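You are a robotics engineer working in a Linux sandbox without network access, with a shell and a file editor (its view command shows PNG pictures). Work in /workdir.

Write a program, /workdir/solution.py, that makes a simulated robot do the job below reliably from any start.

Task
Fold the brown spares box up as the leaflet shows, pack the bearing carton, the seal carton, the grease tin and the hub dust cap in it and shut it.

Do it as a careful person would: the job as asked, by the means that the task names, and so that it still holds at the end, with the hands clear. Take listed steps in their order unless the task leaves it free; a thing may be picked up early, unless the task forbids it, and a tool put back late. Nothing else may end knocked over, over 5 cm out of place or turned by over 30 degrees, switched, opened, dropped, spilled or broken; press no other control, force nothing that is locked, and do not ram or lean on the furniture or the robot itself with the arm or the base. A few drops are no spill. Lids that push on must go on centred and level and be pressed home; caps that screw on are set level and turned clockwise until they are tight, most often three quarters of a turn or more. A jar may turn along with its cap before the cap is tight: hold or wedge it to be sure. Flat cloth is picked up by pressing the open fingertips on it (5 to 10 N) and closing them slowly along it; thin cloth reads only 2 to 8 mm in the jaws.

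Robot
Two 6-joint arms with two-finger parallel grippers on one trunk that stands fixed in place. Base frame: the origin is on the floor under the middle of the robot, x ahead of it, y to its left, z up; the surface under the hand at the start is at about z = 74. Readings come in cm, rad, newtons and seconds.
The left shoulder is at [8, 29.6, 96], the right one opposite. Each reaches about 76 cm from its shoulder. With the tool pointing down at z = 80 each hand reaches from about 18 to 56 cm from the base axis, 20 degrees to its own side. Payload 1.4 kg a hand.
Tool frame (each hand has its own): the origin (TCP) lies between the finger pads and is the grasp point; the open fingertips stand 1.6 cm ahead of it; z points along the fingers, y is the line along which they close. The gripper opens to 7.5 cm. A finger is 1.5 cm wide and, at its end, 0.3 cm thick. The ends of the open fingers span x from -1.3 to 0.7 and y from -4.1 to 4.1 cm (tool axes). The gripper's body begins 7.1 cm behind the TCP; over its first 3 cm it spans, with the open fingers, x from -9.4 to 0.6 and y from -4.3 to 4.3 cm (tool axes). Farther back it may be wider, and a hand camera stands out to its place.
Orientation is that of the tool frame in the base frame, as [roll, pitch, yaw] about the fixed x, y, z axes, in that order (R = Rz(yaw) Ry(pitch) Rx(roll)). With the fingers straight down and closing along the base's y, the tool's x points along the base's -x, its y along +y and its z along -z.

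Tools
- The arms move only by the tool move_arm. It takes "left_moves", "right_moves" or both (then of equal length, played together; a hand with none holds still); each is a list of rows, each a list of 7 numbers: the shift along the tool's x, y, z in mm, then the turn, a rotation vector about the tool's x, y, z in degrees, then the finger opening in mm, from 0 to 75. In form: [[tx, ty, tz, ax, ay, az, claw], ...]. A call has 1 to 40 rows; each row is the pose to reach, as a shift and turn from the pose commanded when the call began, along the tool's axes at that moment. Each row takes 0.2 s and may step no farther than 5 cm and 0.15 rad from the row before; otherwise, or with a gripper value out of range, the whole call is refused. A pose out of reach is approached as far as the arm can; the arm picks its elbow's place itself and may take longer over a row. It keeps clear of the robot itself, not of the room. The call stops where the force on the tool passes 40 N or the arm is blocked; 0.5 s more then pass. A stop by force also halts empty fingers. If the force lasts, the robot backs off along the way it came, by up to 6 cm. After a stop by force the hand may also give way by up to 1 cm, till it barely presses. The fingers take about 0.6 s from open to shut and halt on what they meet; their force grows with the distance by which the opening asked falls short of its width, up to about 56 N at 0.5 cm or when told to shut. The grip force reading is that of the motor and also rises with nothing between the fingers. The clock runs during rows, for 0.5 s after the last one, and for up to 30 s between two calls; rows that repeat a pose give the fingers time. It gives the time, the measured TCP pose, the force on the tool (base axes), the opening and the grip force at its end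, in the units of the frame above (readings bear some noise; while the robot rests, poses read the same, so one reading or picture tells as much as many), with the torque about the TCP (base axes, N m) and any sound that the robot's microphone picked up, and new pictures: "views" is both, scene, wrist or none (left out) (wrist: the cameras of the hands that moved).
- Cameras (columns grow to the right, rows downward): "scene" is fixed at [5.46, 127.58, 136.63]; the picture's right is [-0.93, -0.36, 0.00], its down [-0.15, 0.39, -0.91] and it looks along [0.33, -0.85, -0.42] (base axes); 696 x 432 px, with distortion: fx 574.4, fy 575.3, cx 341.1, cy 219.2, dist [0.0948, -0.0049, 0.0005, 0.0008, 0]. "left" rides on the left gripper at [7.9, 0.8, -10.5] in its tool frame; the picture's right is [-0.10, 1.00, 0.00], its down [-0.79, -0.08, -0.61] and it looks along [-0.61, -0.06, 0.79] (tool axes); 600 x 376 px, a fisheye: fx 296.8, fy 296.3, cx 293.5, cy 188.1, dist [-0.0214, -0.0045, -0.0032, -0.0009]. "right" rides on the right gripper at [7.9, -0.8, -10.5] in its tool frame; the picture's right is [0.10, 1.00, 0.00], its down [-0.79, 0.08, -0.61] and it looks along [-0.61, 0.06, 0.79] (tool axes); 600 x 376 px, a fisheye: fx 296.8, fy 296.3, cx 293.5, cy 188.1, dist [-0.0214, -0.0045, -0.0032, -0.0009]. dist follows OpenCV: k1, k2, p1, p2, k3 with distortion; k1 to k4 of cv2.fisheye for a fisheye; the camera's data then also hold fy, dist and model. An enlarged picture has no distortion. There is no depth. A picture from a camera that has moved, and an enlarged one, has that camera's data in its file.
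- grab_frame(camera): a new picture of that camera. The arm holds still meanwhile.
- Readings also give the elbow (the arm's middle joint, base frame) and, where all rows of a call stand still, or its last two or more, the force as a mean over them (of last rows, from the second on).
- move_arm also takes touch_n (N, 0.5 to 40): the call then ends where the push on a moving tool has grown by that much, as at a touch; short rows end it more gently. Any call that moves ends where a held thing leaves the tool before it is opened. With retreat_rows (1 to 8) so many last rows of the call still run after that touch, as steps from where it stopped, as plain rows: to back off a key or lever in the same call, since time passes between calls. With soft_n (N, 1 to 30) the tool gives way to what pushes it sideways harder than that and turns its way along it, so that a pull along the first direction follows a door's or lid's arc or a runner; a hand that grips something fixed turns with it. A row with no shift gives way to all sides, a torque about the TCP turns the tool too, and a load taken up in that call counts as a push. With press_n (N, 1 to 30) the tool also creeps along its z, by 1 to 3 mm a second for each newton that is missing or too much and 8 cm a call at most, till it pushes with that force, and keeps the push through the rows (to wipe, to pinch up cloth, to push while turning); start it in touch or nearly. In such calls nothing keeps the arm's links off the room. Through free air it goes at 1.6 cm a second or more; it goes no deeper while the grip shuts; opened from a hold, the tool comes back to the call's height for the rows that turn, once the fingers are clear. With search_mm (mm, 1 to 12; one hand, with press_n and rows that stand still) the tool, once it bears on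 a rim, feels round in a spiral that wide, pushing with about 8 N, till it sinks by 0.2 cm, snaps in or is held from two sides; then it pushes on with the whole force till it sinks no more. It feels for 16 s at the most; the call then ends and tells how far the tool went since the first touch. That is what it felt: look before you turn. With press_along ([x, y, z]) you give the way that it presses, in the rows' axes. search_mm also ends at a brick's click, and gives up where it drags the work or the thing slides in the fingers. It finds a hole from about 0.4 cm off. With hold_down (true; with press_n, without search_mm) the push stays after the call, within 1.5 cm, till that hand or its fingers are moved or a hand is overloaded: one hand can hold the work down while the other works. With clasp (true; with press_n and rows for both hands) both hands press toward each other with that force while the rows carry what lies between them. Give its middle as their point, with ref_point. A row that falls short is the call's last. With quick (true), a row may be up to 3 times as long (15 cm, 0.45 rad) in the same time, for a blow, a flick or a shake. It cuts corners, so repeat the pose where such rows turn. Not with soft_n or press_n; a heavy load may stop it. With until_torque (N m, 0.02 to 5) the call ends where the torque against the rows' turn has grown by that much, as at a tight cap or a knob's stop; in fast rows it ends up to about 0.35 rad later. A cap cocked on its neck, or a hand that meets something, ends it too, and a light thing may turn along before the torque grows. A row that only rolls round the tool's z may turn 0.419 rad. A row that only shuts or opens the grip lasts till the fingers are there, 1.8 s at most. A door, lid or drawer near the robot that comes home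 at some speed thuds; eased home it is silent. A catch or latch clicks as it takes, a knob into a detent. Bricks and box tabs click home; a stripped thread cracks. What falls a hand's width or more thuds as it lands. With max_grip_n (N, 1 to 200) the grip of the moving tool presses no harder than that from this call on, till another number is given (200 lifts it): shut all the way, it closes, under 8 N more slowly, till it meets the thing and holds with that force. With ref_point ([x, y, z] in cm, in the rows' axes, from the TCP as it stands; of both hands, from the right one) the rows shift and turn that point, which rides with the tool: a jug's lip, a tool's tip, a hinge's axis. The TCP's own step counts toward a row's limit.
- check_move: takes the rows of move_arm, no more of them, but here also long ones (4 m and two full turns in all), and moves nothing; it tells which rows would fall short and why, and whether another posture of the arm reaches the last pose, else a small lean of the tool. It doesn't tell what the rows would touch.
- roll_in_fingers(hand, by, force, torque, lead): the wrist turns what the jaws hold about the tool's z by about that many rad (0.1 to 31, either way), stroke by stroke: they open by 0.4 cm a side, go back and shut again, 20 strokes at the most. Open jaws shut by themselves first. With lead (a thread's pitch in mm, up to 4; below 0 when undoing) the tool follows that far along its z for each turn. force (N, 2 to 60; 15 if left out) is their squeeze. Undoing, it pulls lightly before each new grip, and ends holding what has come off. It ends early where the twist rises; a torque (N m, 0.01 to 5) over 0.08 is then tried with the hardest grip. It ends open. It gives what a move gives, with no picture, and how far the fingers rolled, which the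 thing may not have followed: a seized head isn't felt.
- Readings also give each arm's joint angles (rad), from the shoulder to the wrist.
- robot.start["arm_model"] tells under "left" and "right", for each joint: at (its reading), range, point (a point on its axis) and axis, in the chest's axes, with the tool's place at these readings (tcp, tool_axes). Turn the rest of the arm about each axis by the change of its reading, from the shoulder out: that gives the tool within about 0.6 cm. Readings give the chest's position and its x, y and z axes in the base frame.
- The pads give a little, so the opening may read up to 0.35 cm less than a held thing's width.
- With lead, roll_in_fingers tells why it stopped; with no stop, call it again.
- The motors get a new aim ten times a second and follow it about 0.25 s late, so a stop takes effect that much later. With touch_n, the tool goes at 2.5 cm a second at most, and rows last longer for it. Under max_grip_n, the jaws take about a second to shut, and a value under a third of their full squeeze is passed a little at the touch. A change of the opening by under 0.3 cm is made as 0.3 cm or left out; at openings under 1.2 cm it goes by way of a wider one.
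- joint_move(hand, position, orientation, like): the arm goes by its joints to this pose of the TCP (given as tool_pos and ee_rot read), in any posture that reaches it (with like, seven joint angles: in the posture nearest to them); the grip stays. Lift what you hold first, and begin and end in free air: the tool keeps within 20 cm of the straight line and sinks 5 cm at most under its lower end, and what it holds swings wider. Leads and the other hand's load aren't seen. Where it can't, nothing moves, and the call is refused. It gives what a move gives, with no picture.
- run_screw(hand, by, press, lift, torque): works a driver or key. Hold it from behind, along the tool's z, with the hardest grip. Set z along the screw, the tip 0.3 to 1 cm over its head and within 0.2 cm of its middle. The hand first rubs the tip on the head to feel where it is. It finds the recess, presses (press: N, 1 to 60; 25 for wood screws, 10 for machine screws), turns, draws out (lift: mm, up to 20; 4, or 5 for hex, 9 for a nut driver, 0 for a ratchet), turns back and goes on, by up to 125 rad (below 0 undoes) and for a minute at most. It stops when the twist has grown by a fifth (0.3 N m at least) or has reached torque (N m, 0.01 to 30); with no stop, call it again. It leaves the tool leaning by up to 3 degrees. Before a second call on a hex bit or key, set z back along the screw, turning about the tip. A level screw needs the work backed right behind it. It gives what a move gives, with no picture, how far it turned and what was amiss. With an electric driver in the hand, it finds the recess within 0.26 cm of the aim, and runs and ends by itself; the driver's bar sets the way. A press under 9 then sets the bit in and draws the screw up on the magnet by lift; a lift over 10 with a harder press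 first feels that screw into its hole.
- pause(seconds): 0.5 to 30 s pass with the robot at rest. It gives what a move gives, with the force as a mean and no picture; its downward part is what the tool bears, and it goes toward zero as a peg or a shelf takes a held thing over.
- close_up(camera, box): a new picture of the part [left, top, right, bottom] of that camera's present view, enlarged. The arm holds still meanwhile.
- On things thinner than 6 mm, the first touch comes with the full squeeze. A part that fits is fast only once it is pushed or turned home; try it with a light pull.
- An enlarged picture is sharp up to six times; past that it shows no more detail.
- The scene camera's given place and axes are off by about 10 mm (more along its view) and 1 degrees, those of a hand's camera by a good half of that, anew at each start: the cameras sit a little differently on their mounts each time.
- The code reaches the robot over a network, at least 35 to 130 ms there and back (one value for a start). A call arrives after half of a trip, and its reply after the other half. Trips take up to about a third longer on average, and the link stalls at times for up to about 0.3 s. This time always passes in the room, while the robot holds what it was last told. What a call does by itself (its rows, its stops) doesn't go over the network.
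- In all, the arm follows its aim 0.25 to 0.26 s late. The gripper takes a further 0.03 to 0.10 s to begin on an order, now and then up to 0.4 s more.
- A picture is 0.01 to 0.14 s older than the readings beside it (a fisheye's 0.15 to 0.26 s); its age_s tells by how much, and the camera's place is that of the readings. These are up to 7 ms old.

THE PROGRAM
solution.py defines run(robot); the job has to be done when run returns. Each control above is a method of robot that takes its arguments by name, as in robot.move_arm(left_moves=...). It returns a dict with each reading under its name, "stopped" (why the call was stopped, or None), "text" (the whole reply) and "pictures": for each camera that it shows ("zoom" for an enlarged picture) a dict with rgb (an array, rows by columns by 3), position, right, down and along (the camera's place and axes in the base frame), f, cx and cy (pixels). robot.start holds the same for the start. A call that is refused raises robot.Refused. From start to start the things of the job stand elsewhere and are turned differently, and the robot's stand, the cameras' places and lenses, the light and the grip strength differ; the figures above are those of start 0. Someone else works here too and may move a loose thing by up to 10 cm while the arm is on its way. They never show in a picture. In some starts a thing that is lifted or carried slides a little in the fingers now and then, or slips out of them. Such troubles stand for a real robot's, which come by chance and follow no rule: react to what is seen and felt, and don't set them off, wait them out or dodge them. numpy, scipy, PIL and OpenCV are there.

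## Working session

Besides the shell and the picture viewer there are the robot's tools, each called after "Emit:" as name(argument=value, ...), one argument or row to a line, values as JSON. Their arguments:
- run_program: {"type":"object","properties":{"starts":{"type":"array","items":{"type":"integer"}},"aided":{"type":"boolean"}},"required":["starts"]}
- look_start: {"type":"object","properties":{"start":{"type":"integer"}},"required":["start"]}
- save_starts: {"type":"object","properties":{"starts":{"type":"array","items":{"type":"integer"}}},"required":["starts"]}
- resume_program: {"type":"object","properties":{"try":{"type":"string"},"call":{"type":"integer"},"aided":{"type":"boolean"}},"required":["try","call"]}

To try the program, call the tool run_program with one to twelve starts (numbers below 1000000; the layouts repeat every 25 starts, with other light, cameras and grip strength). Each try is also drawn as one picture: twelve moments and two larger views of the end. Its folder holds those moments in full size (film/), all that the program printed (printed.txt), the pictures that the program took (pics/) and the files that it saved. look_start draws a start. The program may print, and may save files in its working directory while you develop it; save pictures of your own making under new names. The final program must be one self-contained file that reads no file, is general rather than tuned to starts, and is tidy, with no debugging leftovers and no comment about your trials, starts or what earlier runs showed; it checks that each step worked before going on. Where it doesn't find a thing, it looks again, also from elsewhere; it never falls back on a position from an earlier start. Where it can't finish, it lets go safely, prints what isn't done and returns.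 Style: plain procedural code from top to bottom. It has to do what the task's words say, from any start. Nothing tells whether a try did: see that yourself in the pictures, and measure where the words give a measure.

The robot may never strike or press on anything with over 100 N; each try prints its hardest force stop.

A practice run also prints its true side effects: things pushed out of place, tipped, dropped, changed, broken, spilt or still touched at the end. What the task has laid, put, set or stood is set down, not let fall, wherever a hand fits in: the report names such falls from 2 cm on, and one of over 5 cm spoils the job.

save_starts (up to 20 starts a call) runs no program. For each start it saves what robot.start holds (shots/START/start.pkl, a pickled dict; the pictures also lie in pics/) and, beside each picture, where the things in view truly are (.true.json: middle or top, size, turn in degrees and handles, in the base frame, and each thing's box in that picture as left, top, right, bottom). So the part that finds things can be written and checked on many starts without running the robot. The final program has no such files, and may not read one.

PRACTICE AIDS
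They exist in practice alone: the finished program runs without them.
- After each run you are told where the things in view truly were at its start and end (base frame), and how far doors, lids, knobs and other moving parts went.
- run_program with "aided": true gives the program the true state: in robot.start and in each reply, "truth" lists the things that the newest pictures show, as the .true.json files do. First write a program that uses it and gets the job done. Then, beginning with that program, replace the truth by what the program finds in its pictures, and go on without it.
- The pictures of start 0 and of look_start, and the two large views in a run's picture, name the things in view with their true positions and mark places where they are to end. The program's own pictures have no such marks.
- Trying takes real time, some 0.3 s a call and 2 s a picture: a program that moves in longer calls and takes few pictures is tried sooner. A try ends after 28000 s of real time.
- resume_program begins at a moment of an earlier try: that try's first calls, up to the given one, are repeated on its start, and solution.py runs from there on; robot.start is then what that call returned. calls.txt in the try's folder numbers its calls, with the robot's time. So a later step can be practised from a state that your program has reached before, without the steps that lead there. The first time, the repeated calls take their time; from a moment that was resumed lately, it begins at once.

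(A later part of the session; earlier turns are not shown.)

Emit:
run_program(
  starts=[1000,1002,1003,1004,1005,1007,1008,1009],
)

```text
start 1000: the program ran to its end; ended at 1289 s after 518 calls; force stops 0; side effects: none; picture: runs/064_start1000/film.png
truly, at the start (base frame, cm): brown spares box middle [43.2, 15.9, 74.1], turned 174.0 degrees; bearing carton middle [41.0, 52.7, 75.0], turned -101.0 degrees; brown spares box inside top [43.2, 15.7, 74.3], turned 174.0 degrees; seal carton middle [52.1, 57.4, 74.9], turned -134.0 degrees; grease tin middle [68.9, -26.5, 75.1], turned -9.0 degrees; hub dust cap middle [63.0, -16.4, 75.1], turned 166.0 degrees; brown spares box right lid wing middle [30.6, -6.5, 74.1], turned to 0.0 degrees (shut 90.0, open 0.0); brown spares box right back ear middle [30.8, 5.3, 74.1], turned to 0.0 degrees (shut 90.0, open 0.0); brown spares box lid middle [40.9, -7.1, 74.1], turned to 0.0 degrees (shut 90.0, open 0.0); brown spares box back wall middle [42.0, 4.1, 74.1], turned to -0.0 degrees (shut 90.0, open 0.0); brown spares box right front ear middle [33.1, 28.7, 74.1], turned to -0.0 degrees (shut 90.0, open 0.0); brown spares box right side middle [31.9, 17.0, 74.1], turned to 0.0 degrees (shut 90.0, open 0.0); brown spares box lid flap middle [39.8, -17.9, 74.1], turned to 0.0 degrees (shut 90.0, open 0.0); brown spares box front wall middle [44.3, 27.6, 74.1], turned to -0.0 degrees (shut 90.0, open 0.0); brown spares box wall top middle [44.6, 30.6, 74.1], turned to -0.0 degrees (shut 90.0, open 0.0); brown spares box inner wall middle [44.9, 33.5, 74.1], turned to -0.0 degrees (shut 90.0, open 0.0)
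truly, at the end (base frame, cm): brown spares box middle [40.4, 2.8, 74.1], turned -158.0 degrees; bearing carton middle [41.6, 7.3, 75.3], turned -159.0 degrees; brown spares box inside top [40.5, 2.7, 74.3], turned -158.0 degrees; seal carton middle [35.3, 5.7, 75.2], turned 110.0 degrees; brown spares box wall top middle [37.1, 11.0, 79.5], turned to 80.5 degrees (shut 90.0, open 0.0); brown spares box front wall middle [37.0, 11.3, 76.8], turned to 89.5 degrees (shut 90.0, open 0.0); brown spares box left front ear middle [42.5, 13.2, 76.8], turned to 89.6 degrees (shut 90.0, open 0.0); brown spares box inner wall middle [37.3, 10.7, 76.9], turned to 98.7 degrees (shut 90.0, open 0.0); brown spares box lid flap middle [37.4, 10.3, 77.3], turned to 87.5 degrees (shut 90.0, open 0.0); brown spares box right back ear middle [38.3, -7.5, 76.8], turned to 89.7 degrees (shut 90.0, open 0.0); brown spares box back wall middle [43.8, -5.8, 76.8], turned to 87.6 degrees (shut 90.0, open 0.0); brown spares box lid middle [40.7, 2.2, 79.5], turned to 92.1 degrees (shut 90.0, open 0.0); brown spares box left lid wing middle [48.1, 5.5, 77.4], turned to 91.4 degrees (shut 90.0, open 0.0); brown spares box left side middle [48.5, 6.0, 76.8], turned to 89.4 degrees (shut 90.0, open 0.0); brown spares box right lid wing middle [32.9, -0.5, 77.4], turned to 89.8 degrees (shut 90.0, open 0.0); brown spares box right side middle [32.3, -0.4, 76.8], turned to 89.2 degrees (shut 90.0, open 0.0)
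truly, parts that move: brown spares box right lid wing turns from 90 (shut) to 0 (open) degrees: 0 at the start, 0 to 152.2 on the way, 89.8 at the end; brown spares box right back ear turns from 90 (shut) to 0 (open) degrees: 0 at the start, -30.5 to 161.2 on the way, 89.7 at the end; brown spares box lid turns from 90 (shut) to 0 (open) degrees: 0 at the start, -1.5 to 92.1 on the way, 92.1 at the end; brown spares box back wall turns from 90 (shut) to 0 (open) degrees: -0 at the start, -1.2 to 90.6 on the way, 87.6 at the end; brown spares box right front ear turns from 90 (shut) to 0 (open) degrees: -0 at the start, -30.1 to 152.5 on the way, 89.6 at the end; brown spares box right side turns from 90 (shut) to 0 (open) degrees: 0 at the start, 0 to 149.1 on the way, 89.2 at the end; brown spares box lid flap turns from 90 (shut) to 0 (open) degrees: 0 at the start, -15.8 to 110.3 on the way, 87.5 at the end; brown spares box front wall turns from 90 (shut) to 0 (open) degrees: -0 at the start, -0.3 to 90.6 on the way, 89.5 at the end
The box is folded, packed and shut.

start 1002: the program ran to its end; ended at 1383 s after 564 calls; force stops 0; side effects: none; picture: runs/064_start1002/film.png
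truly, at the start (base frame, cm): brown spares box middle [50.2, 14.8, 74.1], turned 164.0 degrees; bearing carton middle [67.0, 43.5, 75.0], turned 107.0 degrees; brown spares box inside top [50.1, 14.6, 74.3], turned 164.0 degrees; seal carton middle [29.4, 16.0, 74.9], turned 5.0 degrees; grease tin middle [62.4, -21.3, 75.1], turned -30.0 degrees; hub dust cap middle [25.6, -19.5, 75.1], turned 105.0 degrees; brown spares box right lid wing middle [33.7, -4.9, 74.1], turned to 0.0 degrees (shut 90.0, open 0.0); brown spares box right side middle [39.3, 17.9, 74.1], turned to 0.0 degrees (shut 90.0, open 0.0); brown spares box right front ear middle [42.6, 29.2, 74.1], turned to -0.0 degrees (shut 90.0, open 0.0); brown spares box lid middle [43.7, -7.4, 74.1], turned to 0.0 degrees (shut 90.0, open 0.0); brown spares box lid flap middle [40.7, -17.8, 74.1], turned to 0.0 degrees (shut 90.0, open 0.0); brown spares box right back ear middle [36.0, 6.6, 74.1], turned to 0.0 degrees (shut 90.0, open 0.0); brown spares box back wall middle [46.8, 3.4, 74.1], turned to -0.0 degrees (shut 90.0, open 0.0); brown spares box front wall middle [53.5, 26.1, 74.1], turned to -0.0 degrees (shut 90.0, open 0.0); brown spares box left lid wing middle [53.5, -10.6, 74.1], turned to 0.0 degrees (shut 90.0, open 0.0); brown spares box wall top middle [54.3, 29.0, 74.1], turned to -0.0 degrees (shut 90.0, open 0.0)
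truly, at the end (base frame, cm): brown spares box middle [38.4, 1.5, 74.1], turned -158.0 degrees; bearing carton middle [39.8, 6.1, 75.3], turned 20.0 degrees; brown spares box inside top [38.4, 1.3, 74.3], turned -158.0 degrees; brown spares box wall top middle [35.1, 9.7, 79.5], turned to 81.0 degrees (shut 90.0, open 0.0); brown spares box front wall middle [35.0, 10.0, 76.8], turned to 89.5 degrees (shut 90.0, open 0.0); brown spares box left front ear middle [40.4, 11.8, 76.8], turned to 89.6 degrees (shut 90.0, open 0.0); brown spares box inner wall middle [35.2, 9.3, 76.9], turned to 98.2 degrees (shut 90.0, open 0.0); brown spares box lid flap middle [35.4, 8.9, 77.3], turned to 87.6 degrees (shut 90.0, open 0.0); brown spares box right front ear middle [29.7, 7.5, 76.8], turned to 89.6 degrees (shut 90.0, open 0.0); brown spares box right back ear middle [36.4, -8.9, 76.8], turned to 89.7 degrees (shut 90.0, open 0.0); brown spares box back wall middle [41.9, -7.1, 76.8], turned to 87.6 degrees (shut 90.0, open 0.0); brown spares box right lid wing middle [30.9, -1.9, 77.4], turned to 90.9 degrees (shut 90.0, open 0.0); brown spares box lid middle [38.7, 0.8, 79.5], turned to 92.1 degrees (shut 90.0, open 0.0); brown spares box right side middle [30.3, -1.8, 76.8], turned to 89.2 degrees (shut 90.0, open 0.0); brown spares box left side middle [46.4, 4.7, 76.8], turned to 89.3 degrees (shut 90.0, open 0.0)
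truly, parts that move: brown spares box right lid wing turns from 90 (shut) to 0 (open) degrees: 0 at the start, 0 to 154.8 on the way, 90.9 at the end; brown spares box right side turns from 90 (shut) to 0 (open) degrees: 0 at the start, 0 to 150.6 on the way, 89.2 at the end; brown spares box right front ear turns from 90 (shut) to 0 (open) degrees: -0 at the start, -37.2 to 152.7 on the way, 89.6 at the end; brown spares box lid turns from 90 (shut) to 0 (open) degrees: 0 at the start, -0.3 to 92.1 on the way, 92.1 at the end; brown spares box lid flap turns from 90 (shut) to 0 (open) degrees: 0 at the start, -14.7 to 110.8 on the way, 87.6 at the end; brown spares box right back ear turns from 90 (shut) to 0 (open) degrees: 0 at the start, -37.7 to 160.9 on the way, 89.7 at the end; brown spares box back wall turns from 90 (shut) to 0 (open) degrees: -0 at the start, -1.5 to 90.5 on the way, 87.6 at the end; brown spares box front wall turns from 90 (shut) to 0 (open) degrees: -0 at the start, -0.3 to 90.6 on the way, 89.5 at the end
Trying again: the seal carton slipped out of the fingers.
The box is folded, packed and shut.

start 1003: the program ran to its end; ended at 1265 s after 513 calls; force stops 0; side effects: none; picture: runs/064_start1003/film.png
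truly, at the start (base frame, cm): brown spares box middle [46.4, 9.8, 74.1], turned -175.0 degrees; bearing carton middle [48.3, 45.6, 75.0], turned 30.0 degrees; brown spares box inside top [46.4, 9.6, 74.3], turned -175.0 degrees; seal carton middle [29.9, 34.1, 74.9], turned -111.0 degrees; grease tin middle [45.9, -39.7, 75.1], turned 26.0 degrees; hub dust cap middle [33.6, -33.1, 75.1], turned -132.0 degrees; brown spares box right back ear middle [36.2, -3.0, 74.1], turned to 0.0 degrees (shut 90.0, open 0.0); brown spares box right lid wing middle [38.4, -14.6, 74.1], turned to 0.0 degrees (shut 90.0, open 0.0); brown spares box right side middle [35.1, 8.7, 74.1], turned to 0.0 degrees (shut 90.0, open 0.0); brown spares box right front ear middle [34.0, 20.4, 74.1], turned to -0.0 degrees (shut 90.0, open 0.0); brown spares box back wall middle [47.5, -2.0, 74.1], turned to -0.0 degrees (shut 90.0, open 0.0); brown spares box front wall middle [45.2, 21.6, 74.1], turned to -0.0 degrees (shut 90.0, open 0.0); brown spares box lid middle [48.6, -13.2, 74.1], turned to 0.0 degrees (shut 90.0, open 0.0); brown spares box wall top middle [44.9, 24.5, 74.1], turned to -0.0 degrees (shut 90.0, open 0.0); brown spares box inner wall middle [44.7, 27.5, 74.1], turned to -0.0 degrees (shut 90.0, open 0.0); brown spares box lid flap middle [49.6, -24.0, 74.1], turned to 0.0 degrees (shut 90.0, open 0.0)
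truly, at the end (base frame, cm): brown spares box middle [37.5, 2.6, 74.1], turned -155.0 degrees; bearing carton middle [38.5, 7.7, 75.3], turned -62.0 degrees; brown spares box inside top [37.6, 2.4, 74.3], turned -155.0 degrees; brown spares box wall top middle [33.8, 10.6, 79.5], turned to 86.6 degrees (shut 90.0, open 0.0); brown spares box left front ear middle [39.0, 13.0, 76.8], turned to 89.6 degrees (shut 90.0, open 0.0); brown spares box front wall middle [33.6, 10.9, 76.8], turned to 89.5 degrees (shut 90.0, open 0.0); brown spares box inner wall middle [33.9, 10.3, 76.9], turned to 93.0 degrees (shut 90.0, open 0.0); brown spares box lid flap middle [34.1, 9.9, 77.1], turned to 86.4 degrees (shut 90.0, open 0.0); brown spares box right back ear middle [36.0, -7.8, 76.8], turned to 89.6 degrees (shut 90.0, open 0.0); brown spares box back wall middle [41.4, -5.8, 76.8], turned to 87.7 degrees (shut 90.0, open 0.0); brown spares box right lid wing middle [30.2, -1.2, 77.3], turned to 89.1 degrees (shut 90.0, open 0.0); brown spares box lid middle [37.8, 2.0, 79.4], turned to 93.0 degrees (shut 90.0, open 0.0); brown spares box right side middle [29.6, -1.1, 76.8], turned to 89.4 degrees (shut 90.0, open 0.0); brown spares box left side middle [45.4, 6.3, 76.8], turned to 89.4 degrees (shut 90.0, open 0.0); brown spares box left lid wing middle [45.0, 5.7, 77.3], turned to 91.7 degrees (shut 90.0, open 0.0)
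truly, parts that move: brown spares box right back ear turns from 90 (shut) to 0 (open) degrees: 0 at the start, -33.4 to 161.3 on the way, 89.6 at the end; brown spares box right lid wing turns from 90 (shut) to 0 (open) degrees: 0 at the start, 0 to 151.1 on the way, 89.1 at the end; brown spares box right side turns from 90 (shut) to 0 (open) degrees: 0 at the start, 0 to 149.5 on the way, 89.4 at the end; brown spares box right front ear turns from 90 (shut) to 0 (open) degrees: -0 at the start, -32.9 to 151.9 on the way, 89.6 at the end; brown spares box back wall turns from 90 (shut) to 0 (open) degrees: -0 at the start, -2.8 to 90.5 on the way, 87.7 at the end; brown spares box front wall turns from 90 (shut) to 0 (open) degrees: -0 at the start, -0.5 to 90.6 on the way, 89.5 at the end; brown spares box lid turns from 90 (shut) to 0 (open) degrees: 0 at the start, -0.5 to 93 on the way, 93 at the end; brown spares box wall top turns from 90 (shut) to 0 (open) degrees: -0 at the start, -2.2 to 89.1 on the way, 86.6 at the end
The box is folded, packed and shut.

start 1004: the program ran to its end; ended at 1298 s after 508 calls; force stops 0; side effects: none; picture: runs/064_start1004/film.png
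truly, at the start (base frame, cm): brown spares box middle [51.7, -13.9, 74.1], turned 41.0 degrees; bearing carton middle [54.9, 41.8, 75.0], turned -15.0 degrees; brown spares box inside top [51.6, -13.8, 74.3], turned 41.0 degrees; seal carton middle [42.3, 23.2, 74.9], turned -16.0 degrees; grease tin middle [51.6, -50.5, 75.1], turned 145.0 degrees; hub dust cap middle [34.0, -32.0, 75.1], turned -75.0 degrees; brown spares box lid flap middle [29.3, 11.6, 74.1], turned to 0.0 degrees (shut 90.0, open 0.0); brown spares box lid middle [36.5, 3.5, 74.1], turned to 0.0 degrees (shut 90.0, open 0.0); brown spares box left side middle [43.2, -21.4, 74.1], turned to 0.0 degrees (shut 90.0, open 0.0); brown spares box right lid wing middle [43.9, 10.5, 74.1], turned to 0.0 degrees (shut 90.0, open 0.0); brown spares box left lid wing middle [28.5, -3.1, 74.1], turned to 0.0 degrees (shut 90.0, open 0.0); brown spares box left back ear middle [35.5, -12.5, 74.1], turned to 0.0 degrees (shut 90.0, open 0.0); brown spares box left front ear middle [51.0, -30.2, 74.1], turned to -0.0 degrees (shut 90.0, open 0.0); brown spares box back wall middle [43.9, -5.0, 74.1], turned to -0.0 degrees (shut 90.0, open 0.0); brown spares box right back ear middle [52.4, 2.4, 74.1], turned to 0.0 degrees (shut 90.0, open 0.0); brown spares box front wall middle [59.5, -22.8, 74.1], turned to -0.0 degrees (shut 90.0, open 0.0)
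truly, at the end (base frame, cm): brown spares box middle [39.3, -2.6, 74.1], turned -23.0 degrees; brown spares box wall top middle [35.8, -10.7, 79.5], turned to 82.7 degrees (shut 90.0, open 0.0); brown spares box front wall middle [35.7, -11.0, 76.8], turned to 89.5 degrees (shut 90.0, open 0.0); brown spares box right front ear middle [41.1, -13.0, 76.8], turned to 89.6 degrees (shut 90.0, open 0.0); brown spares box inner wall middle [36.0, -10.4, 76.9], turned to 96.4 degrees (shut 90.0, open 0.0); brown spares box lid flap middle [36.1, -10.0, 77.3], turned to 87.8 degrees (shut 90.0, open 0.0); brown spares box left back ear middle [37.5, 7.7, 76.8], turned to 92.1 degrees (shut 90.0, open 0.0); brown spares box back wall middle [43.0, 5.9, 76.8], turned to 87.9 degrees (shut 90.0, open 0.0); brown spares box lid middle [39.6, -2.0, 79.5], turned to 91.9 degrees (shut 90.0, open 0.0); brown spares box left lid wing middle [31.9, 0.9, 77.4], turned to 90.8 degrees (shut 90.0, open 0.0); brown spares box left side middle [31.3, 0.8, 76.8], turned to 89.4 degrees (shut 90.0, open 0.0); brown spares box right lid wing middle [46.9, -5.5, 77.4], turned to 92.3 degrees (shut 90.0, open 0.0); brown spares box right side middle [47.3, -6.0, 76.8], turned to 89.2 degrees (shut 90.0, open 0.0)
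truly, parts that move: brown spares box lid flap turns from 90 (shut) to 0 (open) degrees: 0 at the start, -14.4 to 108.2 on the way, 87.8 at the end; brown spares box lid turns from 90 (shut) to 0 (open) degrees: 0 at the start, -0.4 to 91.9 on the way, 91.9 at the end; brown spares box left side turns from 90 (shut) to 0 (open) degrees: 0 at the start, 0 to 149.6 on the way, 89.4 at the end; brown spares box right lid wing turns from 90 (shut) to 0 (open) degrees: 0 at the start, -0.1 to 156.8 on the way, 92.3 at the end; brown spares box left lid wing turns from 90 (shut) to 0 (open) degrees: 0 at the start, 0 to 156.6 on the way, 90.8 at the end; brown spares box left back ear turns from 90 (shut) to 0 (open) degrees: 0 at the start, -33.7 to 161.7 on the way, 92.1 at the end; brown spares box left front ear turns from 90 (shut) to 0 (open) degrees: -0 at the start, -33.2 to 152 on the way, 89.6 at the end; brown spares box back wall turns from 90 (shut) to 0 (open) degrees: -0 at the start, -1.2 to 90.5 on the way, 87.9 at the end
The box is folded, packed and shut.

start 1005: the program ran to its end; ended at 1480 s after 586 calls; force stops 0; side effects: none; picture: runs/064_start1005/film.png
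truly, at the start (base frame, cm): brown spares box middle [47.7, -0.9, 74.1], turned -167.0 degrees; bearing carton middle [29.1, 4.2, 75.0], turned 89.0 degrees; brown spares box inside top [47.7, -1.0, 74.3], turned -167.0 degrees; seal carton middle [60.6, 22.5, 74.9], turned 152.0 degrees; grease tin middle [49.1, -44.3, 75.1], turned -166.0 degrees; hub dust cap middle [30.9, -34.9, 75.1], turned 75.0 degrees; brown spares box right back ear middle [39.3, -14.9, 74.1], turned to 0.0 degrees (shut 90.0, open 0.0); brown spares box right lid wing middle [43.0, -26.1, 74.1], turned to 0.0 degrees (shut 90.0, open 0.0); brown spares box right side middle [36.7, -3.4, 74.1], turned to -0.0 degrees (shut 90.0, open 0.0); brown spares box back wall middle [50.4, -12.4, 74.1], turned to -0.0 degrees (shut 90.0, open 0.0); brown spares box lid middle [52.9, -23.4, 74.1], turned to 0.0 degrees (shut 90.0, open 0.0); brown spares box inner wall middle [43.7, 16.4, 74.1], turned to -0.0 degrees (shut 90.0, open 0.0); brown spares box right front ear middle [34.1, 8.0, 74.1], turned to -0.0 degrees (shut 90.0, open 0.0); vise handle middle [65.9, 72.0, 93.5], turned to 0.0 degrees (shut -2400.0, open 3000.0); brown spares box wall top middle [44.4, 13.6, 74.1], turned to -0.0 degrees (shut 90.0, open 0.0); brown spares box lid flap middle [55.3, -34.0, 74.1], turned to -0.0 degrees (shut 90.0, open 0.0)
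truly, at the end (base frame, cm): brown spares box middle [40.2, 2.3, 74.1], turned -157.0 degrees; brown spares box inside top [40.3, 2.2, 74.3], turned -157.0 degrees; seal carton middle [35.0, 4.7, 75.2], turned 113.0 degrees; brown spares box wall top middle [36.7, 10.5, 79.5], turned to 81.9 degrees (shut 90.0, open 0.0); brown spares box front wall middle [36.6, 10.8, 76.8], turned to 89.5 degrees (shut 90.0, open 0.0); brown spares box left front ear middle [42.0, 12.7, 76.8], turned to 89.6 degrees (shut 90.0, open 0.0); brown spares box inner wall middle [36.9, 10.1, 76.9], turned to 97.6 degrees (shut 90.0, open 0.0); brown spares box lid flap middle [37.1, 9.7, 77.3], turned to 87.3 degrees (shut 90.0, open 0.0); brown spares box right back ear middle [38.5, -8.0, 76.8], turned to 89.5 degrees (shut 90.0, open 0.0); brown spares box back wall middle [43.9, -6.2, 76.8], turned to 87.6 degrees (shut 90.0, open 0.0); brown spares box right lid wing middle [32.9, -1.2, 77.4], turned to 90.9 degrees (shut 90.0, open 0.0); brown spares box lid middle [40.5, 1.7, 79.5], turned to 92.1 degrees (shut 90.0, open 0.0); brown spares box right side middle [32.3, -1.1, 76.8], turned to 89.3 degrees (shut 90.0, open 0.0); brown spares box left lid wing middle [47.8, 5.2, 77.4], turned to 93.1 degrees (shut 90.0, open 0.0); brown spares box left side middle [48.2, 5.8, 76.8], turned to 90.2 degrees (shut 90.0, open 0.0)
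truly, parts that move: brown spares box right back ear turns from 90 (shut) to 0 (open) degrees: 0 at the start, -29.5 to 160.4 on the way, 89.5 at the end; brown spares box right lid wing turns from 90 (shut) to 0 (open) degrees: 0 at the start, 0 to 154.7 on the way, 90.9 at the end; brown spares box right side turns from 90 (shut) to 0 (open) degrees: -0 at the start, -0 to 148.6 on the way, 89.3 at the end; brown spares box back wall turns from 90 (shut) to 0 (open) degrees: -0 at the start, -1.7 to 90.5 on the way, 87.6 at the end; brown spares box lid turns from 90 (shut) to 0 (open) degrees: 0 at the start, -0.2 to 92.1 on the way, 92.1 at the end; brown spares box inner wall turns from 90 (shut) to 0 (open) degrees: -0 at the start, -0 to 130.2 on the way, 97.6 at the end; brown spares box right front ear turns from 90 (shut) to 0 (open) degrees: -0 at the start, -29 to 152.4 on the way, 89.6 at the end; vise handle turns from -2400 (shut) to 3000 (open) degrees: 0 at the start, 0 to 0 on the way, 0 at the end
Trying again: the right hand missed the card.
The box is folded, packed and shut.

start 1007: the program ran to its end; ended at 1307 s after 525 calls; force stops 0; side effects: none; picture: runs/064_start1007/film.png
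truly, at the start (base frame, cm): brown spares box middle [51.9, 11.9, 74.1], turned 174.0 degrees; bearing carton middle [36.9, 47.5, 75.0], turned -178.0 degrees; brown spares box inside top [51.9, 11.7, 74.3], turned 174.0 degrees; seal carton middle [65.8, 36.4, 74.9], turned 129.0 degrees; grease tin middle [37.4, -26.7, 75.1], turned -14.0 degrees; hub dust cap middle [26.2, 1.2, 75.1], turned -16.0 degrees; brown spares box right front ear middle [41.8, 24.7, 74.1], turned to -0.0 degrees (shut 90.0, open 0.0); brown spares box right lid wing middle [39.3, -10.4, 74.1], turned to 0.0 degrees (shut 90.0, open 0.0); brown spares box right back ear middle [39.5, 1.3, 74.1], turned to 0.0 degrees (shut 90.0, open 0.0); brown spares box inner wall middle [53.7, 29.6, 74.1], turned to -0.0 degrees (shut 90.0, open 0.0); brown spares box wall top middle [53.4, 26.6, 74.1], turned to -0.0 degrees (shut 90.0, open 0.0); brown spares box front wall middle [53.1, 23.7, 74.1], turned to -0.0 degrees (shut 90.0, open 0.0); brown spares box right side middle [40.7, 13.0, 74.1], turned to 0.0 degrees (shut 90.0, open 0.0); brown spares box lid middle [49.6, -11.1, 74.1], turned to 0.0 degrees (shut 90.0, open 0.0); brown spares box back wall middle [50.7, 0.1, 74.1], turned to -0.0 degrees (shut 90.0, open 0.0); brown spares box lid flap middle [48.5, -21.9, 74.1], turned to 0.0 degrees (shut 90.0, open 0.0)
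truly, at the end (base frame, cm): brown spares box middle [40.4, 1.7, 74.1], turned -156.0 degrees; seal carton middle [35.2, 3.9, 75.2], turned 24.0 degrees; brown spares box wall top middle [36.9, 9.8, 79.5], turned to 80.3 degrees (shut 90.0, open 0.0); brown spares box front wall middle [36.7, 10.1, 76.8], turned to 89.5 degrees (shut 90.0, open 0.0); brown spares box left front ear middle [42.1, 12.2, 76.8], turned to 89.6 degrees (shut 90.0, open 0.0); brown spares box inner wall middle [37.0, 9.5, 77.0], turned to 98.8 degrees (shut 90.0, open 0.0); brown spares box lid flap middle [37.2, 9.1, 77.3], turned to 88.0 degrees (shut 90.0, open 0.0); brown spares box right back ear middle [38.7, -8.6, 76.8], turned to 90.3 degrees (shut 90.0, open 0.0); brown spares box back wall middle [44.2, -6.7, 76.8], turned to 87.9 degrees (shut 90.0, open 0.0); brown spares box right lid wing middle [33.1, -1.8, 77.4], turned to 91.3 degrees (shut 90.0, open 0.0); brown spares box right side middle [32.5, -1.8, 76.8], turned to 89.2 degrees (shut 90.0, open 0.0); brown spares box lid middle [40.7, 1.1, 79.5], turned to 91.8 degrees (shut 90.0, open 0.0); brown spares box left side middle [48.4, 5.2, 76.8], turned to 89.2 degrees (shut 90.0, open 0.0)
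truly, parts that move: brown spares box right front ear turns from 90 (shut) to 0 (open) degrees: -0 at the start, -31.8 to 151.6 on the way, 89.6 at the end; brown spares box right lid wing turns from 90 (shut) to 0 (open) degrees: 0 at the start, 0 to 154.8 on the way, 91.3 at the end; brown spares box right back ear turns from 90 (shut) to 0 (open) degrees: 0 at the start, -32.3 to 162.6 on the way, 90.3 at the end; brown spares box inner wall turns from 90 (shut) to 0 (open) degrees: -0 at the start, -0 to 127.5 on the way, 98.8 at the end; brown spares box wall top turns from 90 (shut) to 0 (open) degrees: -0 at the start, -2.3 to 82.5 on the way, 80.3 at the end; brown spares box front wall turns from 90 (shut) to 0 (open) degrees: -0 at the start, -0.3 to 90.6 on the way, 89.5 at the end; brown spares box right side turns from 90 (shut) to 0 (open) degrees: 0 at the start, 0 to 149.1 on the way, 89.2 at the end; brown spares box lid turns from 90 (shut) to 0 (open) degrees: 0 at the start, -0.2 to 91.8 on the way, 91.8 at the end
The box is folded, packed and shut.

start 1008: the program ran to its end; ended at 1292 s after 514 calls; force stops 1, the hardest at 40 N; side effects: none; picture: runs/064_start1008/film.png
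truly, at the start (base frame, cm): brown spares box middle [44.7, 5.0, 74.1], turned 176.0 degrees; bearing carton middle [57.9, 33.8, 75.0], turned -130.0 degrees; brown spares box inside top [44.7, 4.8, 74.3], turned 176.0 degrees; seal carton middle [35.3, 32.0, 74.9], turned -110.0 degrees; grease tin middle [41.4, -41.4, 75.1], turned 3.0 degrees; hub dust cap middle [50.4, -45.9, 75.1], turned -155.0 degrees; brown spares box right side middle [33.4, 5.8, 74.1], turned to 0.0 degrees (shut 90.0, open 0.0); brown spares box right front ear middle [34.3, 17.5, 74.1], turned to -0.0 degrees (shut 90.0, open 0.0); brown spares box front wall middle [45.6, 16.7, 74.1], turned to -0.0 degrees (shut 90.0, open 0.0); brown spares box wall top middle [45.8, 19.7, 74.1], turned to -0.0 degrees (shut 90.0, open 0.0); brown spares box right back ear middle [32.5, -5.9, 74.1], turned to 0.0 degrees (shut 90.0, open 0.0); brown spares box inner wall middle [46.0, 22.7, 74.1], turned to -0.0 degrees (shut 90.0, open 0.0); brown spares box right lid wing middle [32.7, -17.7, 74.1], turned to 0.0 degrees (shut 90.0, open 0.0); brown spares box back wall middle [43.8, -6.8, 74.1], turned to -0.0 degrees (shut 90.0, open 0.0); brown spares box lid middle [43.0, -18.1, 74.1], turned to 0.0 degrees (shut 90.0, open 0.0); brown spares box left side middle [56.0, 4.1, 74.1], turned to 0.0 degrees (shut 90.0, open 0.0)
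truly, at the end (base frame, cm): brown spares box middle [37.6, 2.6, 74.1], turned -155.0 degrees; bearing carton middle [38.8, 7.4, 75.3], turned -154.0 degrees; brown spares box inside top [37.7, 2.4, 74.3], turned -155.0 degrees; brown spares box wall top middle [33.9, 10.6, 79.5], turned to 82.1 degrees (shut 90.0, open 0.0); brown spares box left front ear middle [39.1, 13.0, 76.8], turned to 89.6 degrees (shut 90.0, open 0.0); brown spares box front wall middle [33.8, 10.9, 76.8], turned to 89.5 degrees (shut 90.0, open 0.0); brown spares box inner wall middle [34.1, 10.2, 76.9], turned to 97.0 degrees (shut 90.0, open 0.0); brown spares box lid flap middle [34.2, 9.9, 77.3], turned to 88.2 degrees (shut 90.0, open 0.0); brown spares box right back ear middle [36.1, -7.8, 76.8], turned to 90.3 degrees (shut 90.0, open 0.0); brown spares box back wall middle [41.5, -5.8, 76.8], turned to 88.1 degrees (shut 90.0, open 0.0); brown spares box lid middle [37.9, 2.0, 79.5], turned to 91.6 degrees (shut 90.0, open 0.0); brown spares box right lid wing middle [30.3, -1.2, 77.4], turned to 90.7 degrees (shut 90.0, open 0.0); brown spares box left lid wing middle [45.1, 5.7, 77.4], turned to 92.1 degrees (shut 90.0, open 0.0); brown spares box left side middle [45.5, 6.2, 76.8], turned to 89.2 degrees (shut 90.0, open 0.0); brown spares box right side middle [29.7, -1.1, 76.8], turned to 89.2 degrees (shut 90.0, open 0.0)
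truly, parts that move: brown spares box right side turns from 90 (shut) to 0 (open) degrees: 0 at the start, 0 to 149.7 on the way, 89.2 at the end; brown spares box right front ear turns from 90 (shut) to 0 (open) degrees: -0 at the start, -33.7 to 152.1 on the way, 89.6 at the end; brown spares box front wall turns from 90 (shut) to 0 (open) degrees: -0 at the start, -0.2 to 90.6 on the way, 89.5 at the end; brown spares box wall top turns from 90 (shut) to 0 (open) degrees: -0 at the start, -2.3 to 83.8 on the way, 82.1 at the end; brown spares box right back ear turns from 90 (shut) to 0 (open) degrees: 0 at the start, -34.1 to 161.8 on the way, 90.3 at the end; brown spares box inner wall turns from 90 (shut) to 0 (open) degrees: -0 at the start, -0 to 128 on the way, 97 at the end; brown spares box right lid wing turns from 90 (shut) to 0 (open) degrees: 0 at the start, 0 to 154.3 on the way, 90.7 at the end; brown spares box back wall turns from 90 (shut) to 0 (open) degrees: -0 at the start, -0.9 to 90.5 on the way, 88.1 at the end
Trying again: a move was cut short: stopped in row 4 (left hand): the force on the tool passed its limit at 40 N (the readings are from after the stop); the commanded pose is now the measured one.
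The box is folded, packed and shut.

start 1009: the program ran to its end; ended at 1363 s after 554 calls; force stops 1, the hardest at 40 N; side effects: none; picture: runs/064_start1009/film.png
truly, at the start (base frame, cm): brown spares box middle [51.1, 8.4, 74.1], turned 164.0 degrees; bearing carton middle [47.6, 41.2, 75.0], turned -164.0 degrees; brown spares box inside top [51.0, 8.2, 74.3], turned 164.0 degrees; seal carton middle [60.7, 32.2, 74.9], turned -169.0 degrees; grease tin middle [49.8, -37.4, 75.1], turned 71.0 degrees; hub dust cap middle [41.0, -33.6, 75.1], turned -92.0 degrees; brown spares box right lid wing middle [34.9, -11.5, 74.1], turned to 0.0 degrees (shut 90.0, open 0.0); brown spares box right front ear middle [43.3, 22.7, 74.1], turned to -0.0 degrees (shut 90.0, open 0.0); brown spares box right back ear middle [37.0, 0.1, 74.1], turned to 0.0 degrees (shut 90.0, open 0.0); brown spares box right side middle [40.2, 11.4, 74.1], turned to 0.0 degrees (shut 90.0, open 0.0); brown spares box lid middle [44.9, -13.9, 74.1], turned to 0.0 degrees (shut 90.0, open 0.0); brown spares box back wall middle [47.9, -3.0, 74.1], turned to -0.0 degrees (shut 90.0, open 0.0); brown spares box lid flap middle [41.9, -24.3, 74.1], turned to 0.0 degrees (shut 90.0, open 0.0); brown spares box front wall middle [54.2, 19.8, 74.1], turned to -0.0 degrees (shut 90.0, open 0.0); brown spares box wall top middle [55.0, 22.7, 74.1], turned to -0.0 degrees (shut 90.0, open 0.0); brown spares box inner wall middle [55.8, 25.5, 74.1], turned to -0.0 degrees (shut 90.0, open 0.0)
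truly, at the end (base frame, cm): brown spares box middle [38.1, 1.5, 74.1], turned -156.0 degrees; brown spares box inside top [38.2, 1.4, 74.3], turned -156.0 degrees; seal carton middle [32.8, 3.6, 75.2], turned 113.0 degrees; brown spares box wall top middle [34.6, 9.6, 79.5], turned to 80.9 degrees (shut 90.0, open 0.0); brown spares box left front ear middle [39.9, 11.9, 76.8], turned to 89.6 degrees (shut 90.0, open 0.0); brown spares box front wall middle [34.4, 9.9, 76.8], turned to 89.5 degrees (shut 90.0, open 0.0); brown spares box inner wall middle [34.7, 9.3, 76.9], turned to 98.2 degrees (shut 90.0, open 0.0); brown spares box lid flap middle [34.9, 8.9, 77.3], turned to 87.9 degrees (shut 90.0, open 0.0); brown spares box right back ear middle [36.3, -8.9, 76.8], turned to 90.1 degrees (shut 90.0, open 0.0); brown spares box back wall middle [41.8, -7.0, 76.8], turned to 87.9 degrees (shut 90.0, open 0.0); brown spares box lid middle [38.4, 0.9, 79.5], turned to 91.8 degrees (shut 90.0, open 0.0); brown spares box right lid wing middle [30.7, -2.1, 77.4], turned to 89.8 degrees (shut 90.0, open 0.0); brown spares box right side middle [30.1, -2.0, 76.8], turned to 89.2 degrees (shut 90.0, open 0.0); brown spares box left lid wing middle [45.7, 4.5, 77.4], turned to 91.1 degrees (shut 90.0, open 0.0); brown spares box left side middle [46.1, 5.0, 76.8], turned to 89.2 degrees (shut 90.0, open 0.0)
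truly, parts that move: brown spares box right lid wing turns from 90 (shut) to 0 (open) degrees: 0 at the start, 0 to 152.5 on the way, 89.8 at the end; brown spares box right front ear turns from 90 (shut) to 0 (open) degrees: -0 at the start, -38.4 to 152.6 on the way, 89.6 at the end; brown spares box right back ear turns from 90 (shut) to 0 (open) degrees: 0 at the start, -38.8 to 161.7 on the way, 90.1 at the end; brown spares box right side turns from 90 (shut) to 0 (open) degrees: 0 at the start, 0 to 150.8 on the way, 89.2 at the end; brown spares box lid turns from 90 (shut) to 0 (open) degrees: 0 at the start, -2.1 to 91.8 on the way, 91.8 at the end; brown spares box back wall turns from 90 (shut) to 0 (open) degrees: -0 at the start, -1.3 to 90.5 on the way, 87.9 at the end; brown spares box lid flap turns from 90 (shut) to 0 (open) degrees: 0 at the start, -14.5 to 110.9 on the way, 87.9 at the end; brown spares box front wall turns from 90 (shut) to 0 (open) degrees: -0 at the start, -0.4 to 90.6 on the way, 89.5 at the end
Trying again: the grease tin slipped out of the fingers.
Trying again: a move was cut short: stopped in row 5 (left hand): the force on the tool passed its limit at 40 N (the readings are from after the stop); the commanded pose is now the measured one.
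The box is folded, packed and shut.
```

```bash
cd /workdir && cp solution.py dev/good_final_064.py; for r in 062_start10 062_start6 063_start21 063_start22; do echo == $r; grep -E '~|cycle|\) pinched: .*top' runs/$r/out.txt | cut -c1-170; done; for r in runs/06[23]_start*; do echo -n "$(basename $r):$(grep -E '~' $r/out.txt | grep -o click | wc -l) "; done
```

```text
== 062_start10
    (332) pinched: box 41.0,-4.7,13 fBe=94 fS=89 F=91 top=57 inn=122 | r tip(4.4 -8.7 2.2) F(-0 -0 -8) o0.82
  ~ 336 heard: click, click
    (337) cycle 7.5: box 41.0,-4.7,13 fBe=94 fS=89 F=90 top=82 inn=98 | r tip(-5.9 -8.7 5.2) F(0 0 -25) o1.35
== 062_start6
    (219) pinched: box 40.4,-4.8,14 top=3 inn=58 | r tip(2.1 -14.9 0.3) F(-0 0 -12) o4.56
    (301) pinched: box 40.6,-4.9,14 F=91 top=57 inn=122 | r tip(4.2 -8.9 1.6) F(0 -0 -4) o0.8
  ~ 306 heard: click, click
    (307) cycle 7.5: box 40.6,-4.9,14 F=90 top=87 inn=94 | r tip(-6.0 -8.7 5.2) F(0 0 -25) o1.36
== 063_start21
    (219) pinched: box 41.2,4.3,166 top=4 inn=57 | l tip(2.0 -14.9 0.3) F(-1 1 -12) o4.59
    (300) pinched: box 41.6,4.6,166 F=91 top=57 inn=122 | l tip(4.4 -8.9 2.1) F(0 -0 -7) o0.82
  ~ 304 heard: click, click
    (305) cycle 7.5: box 41.6,4.6,166 F=90 top=82 inn=98 | l tip(-5.8 -8.8 5.1) F(0 0 -24) o1.29
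    (414) pinched: box 39.9,2.2,-158 top=80 flap=60 | r tip(3.5 31.3 0.1) F(-0 -0 -11) o4.01
== 063_start22
    (276) pinched: box 40.7,4.5,165 top=4 inn=58 | l tip(2.1 -15.0 0.3) F(-0 1 -12) o4.59
    (358) pinched: box 40.7,4.8,164 F=91 top=57 inn=122 | l tip(4.4 -8.9 2.2) F(0 -0 -8) o0.82
  ~ 362 heard: click, click
    (363) cycle 7.5: box 40.7,4.8,164 F=90 top=88 inn=93 | l tip(-5.9 -8.8 5.1) F(0 0 -25) o1.33
062_start1:2 062_start10:2 062_start11:2 062_start12:2 062_start15:2 062_start16:2 062_start19:2 062_start6:2 063_start13:2 063_start14:2 063_start17:2 063_start18:2 063_start20:2 063_start21:2 063_start22:2 063_start23:2 063_start24:2 
```

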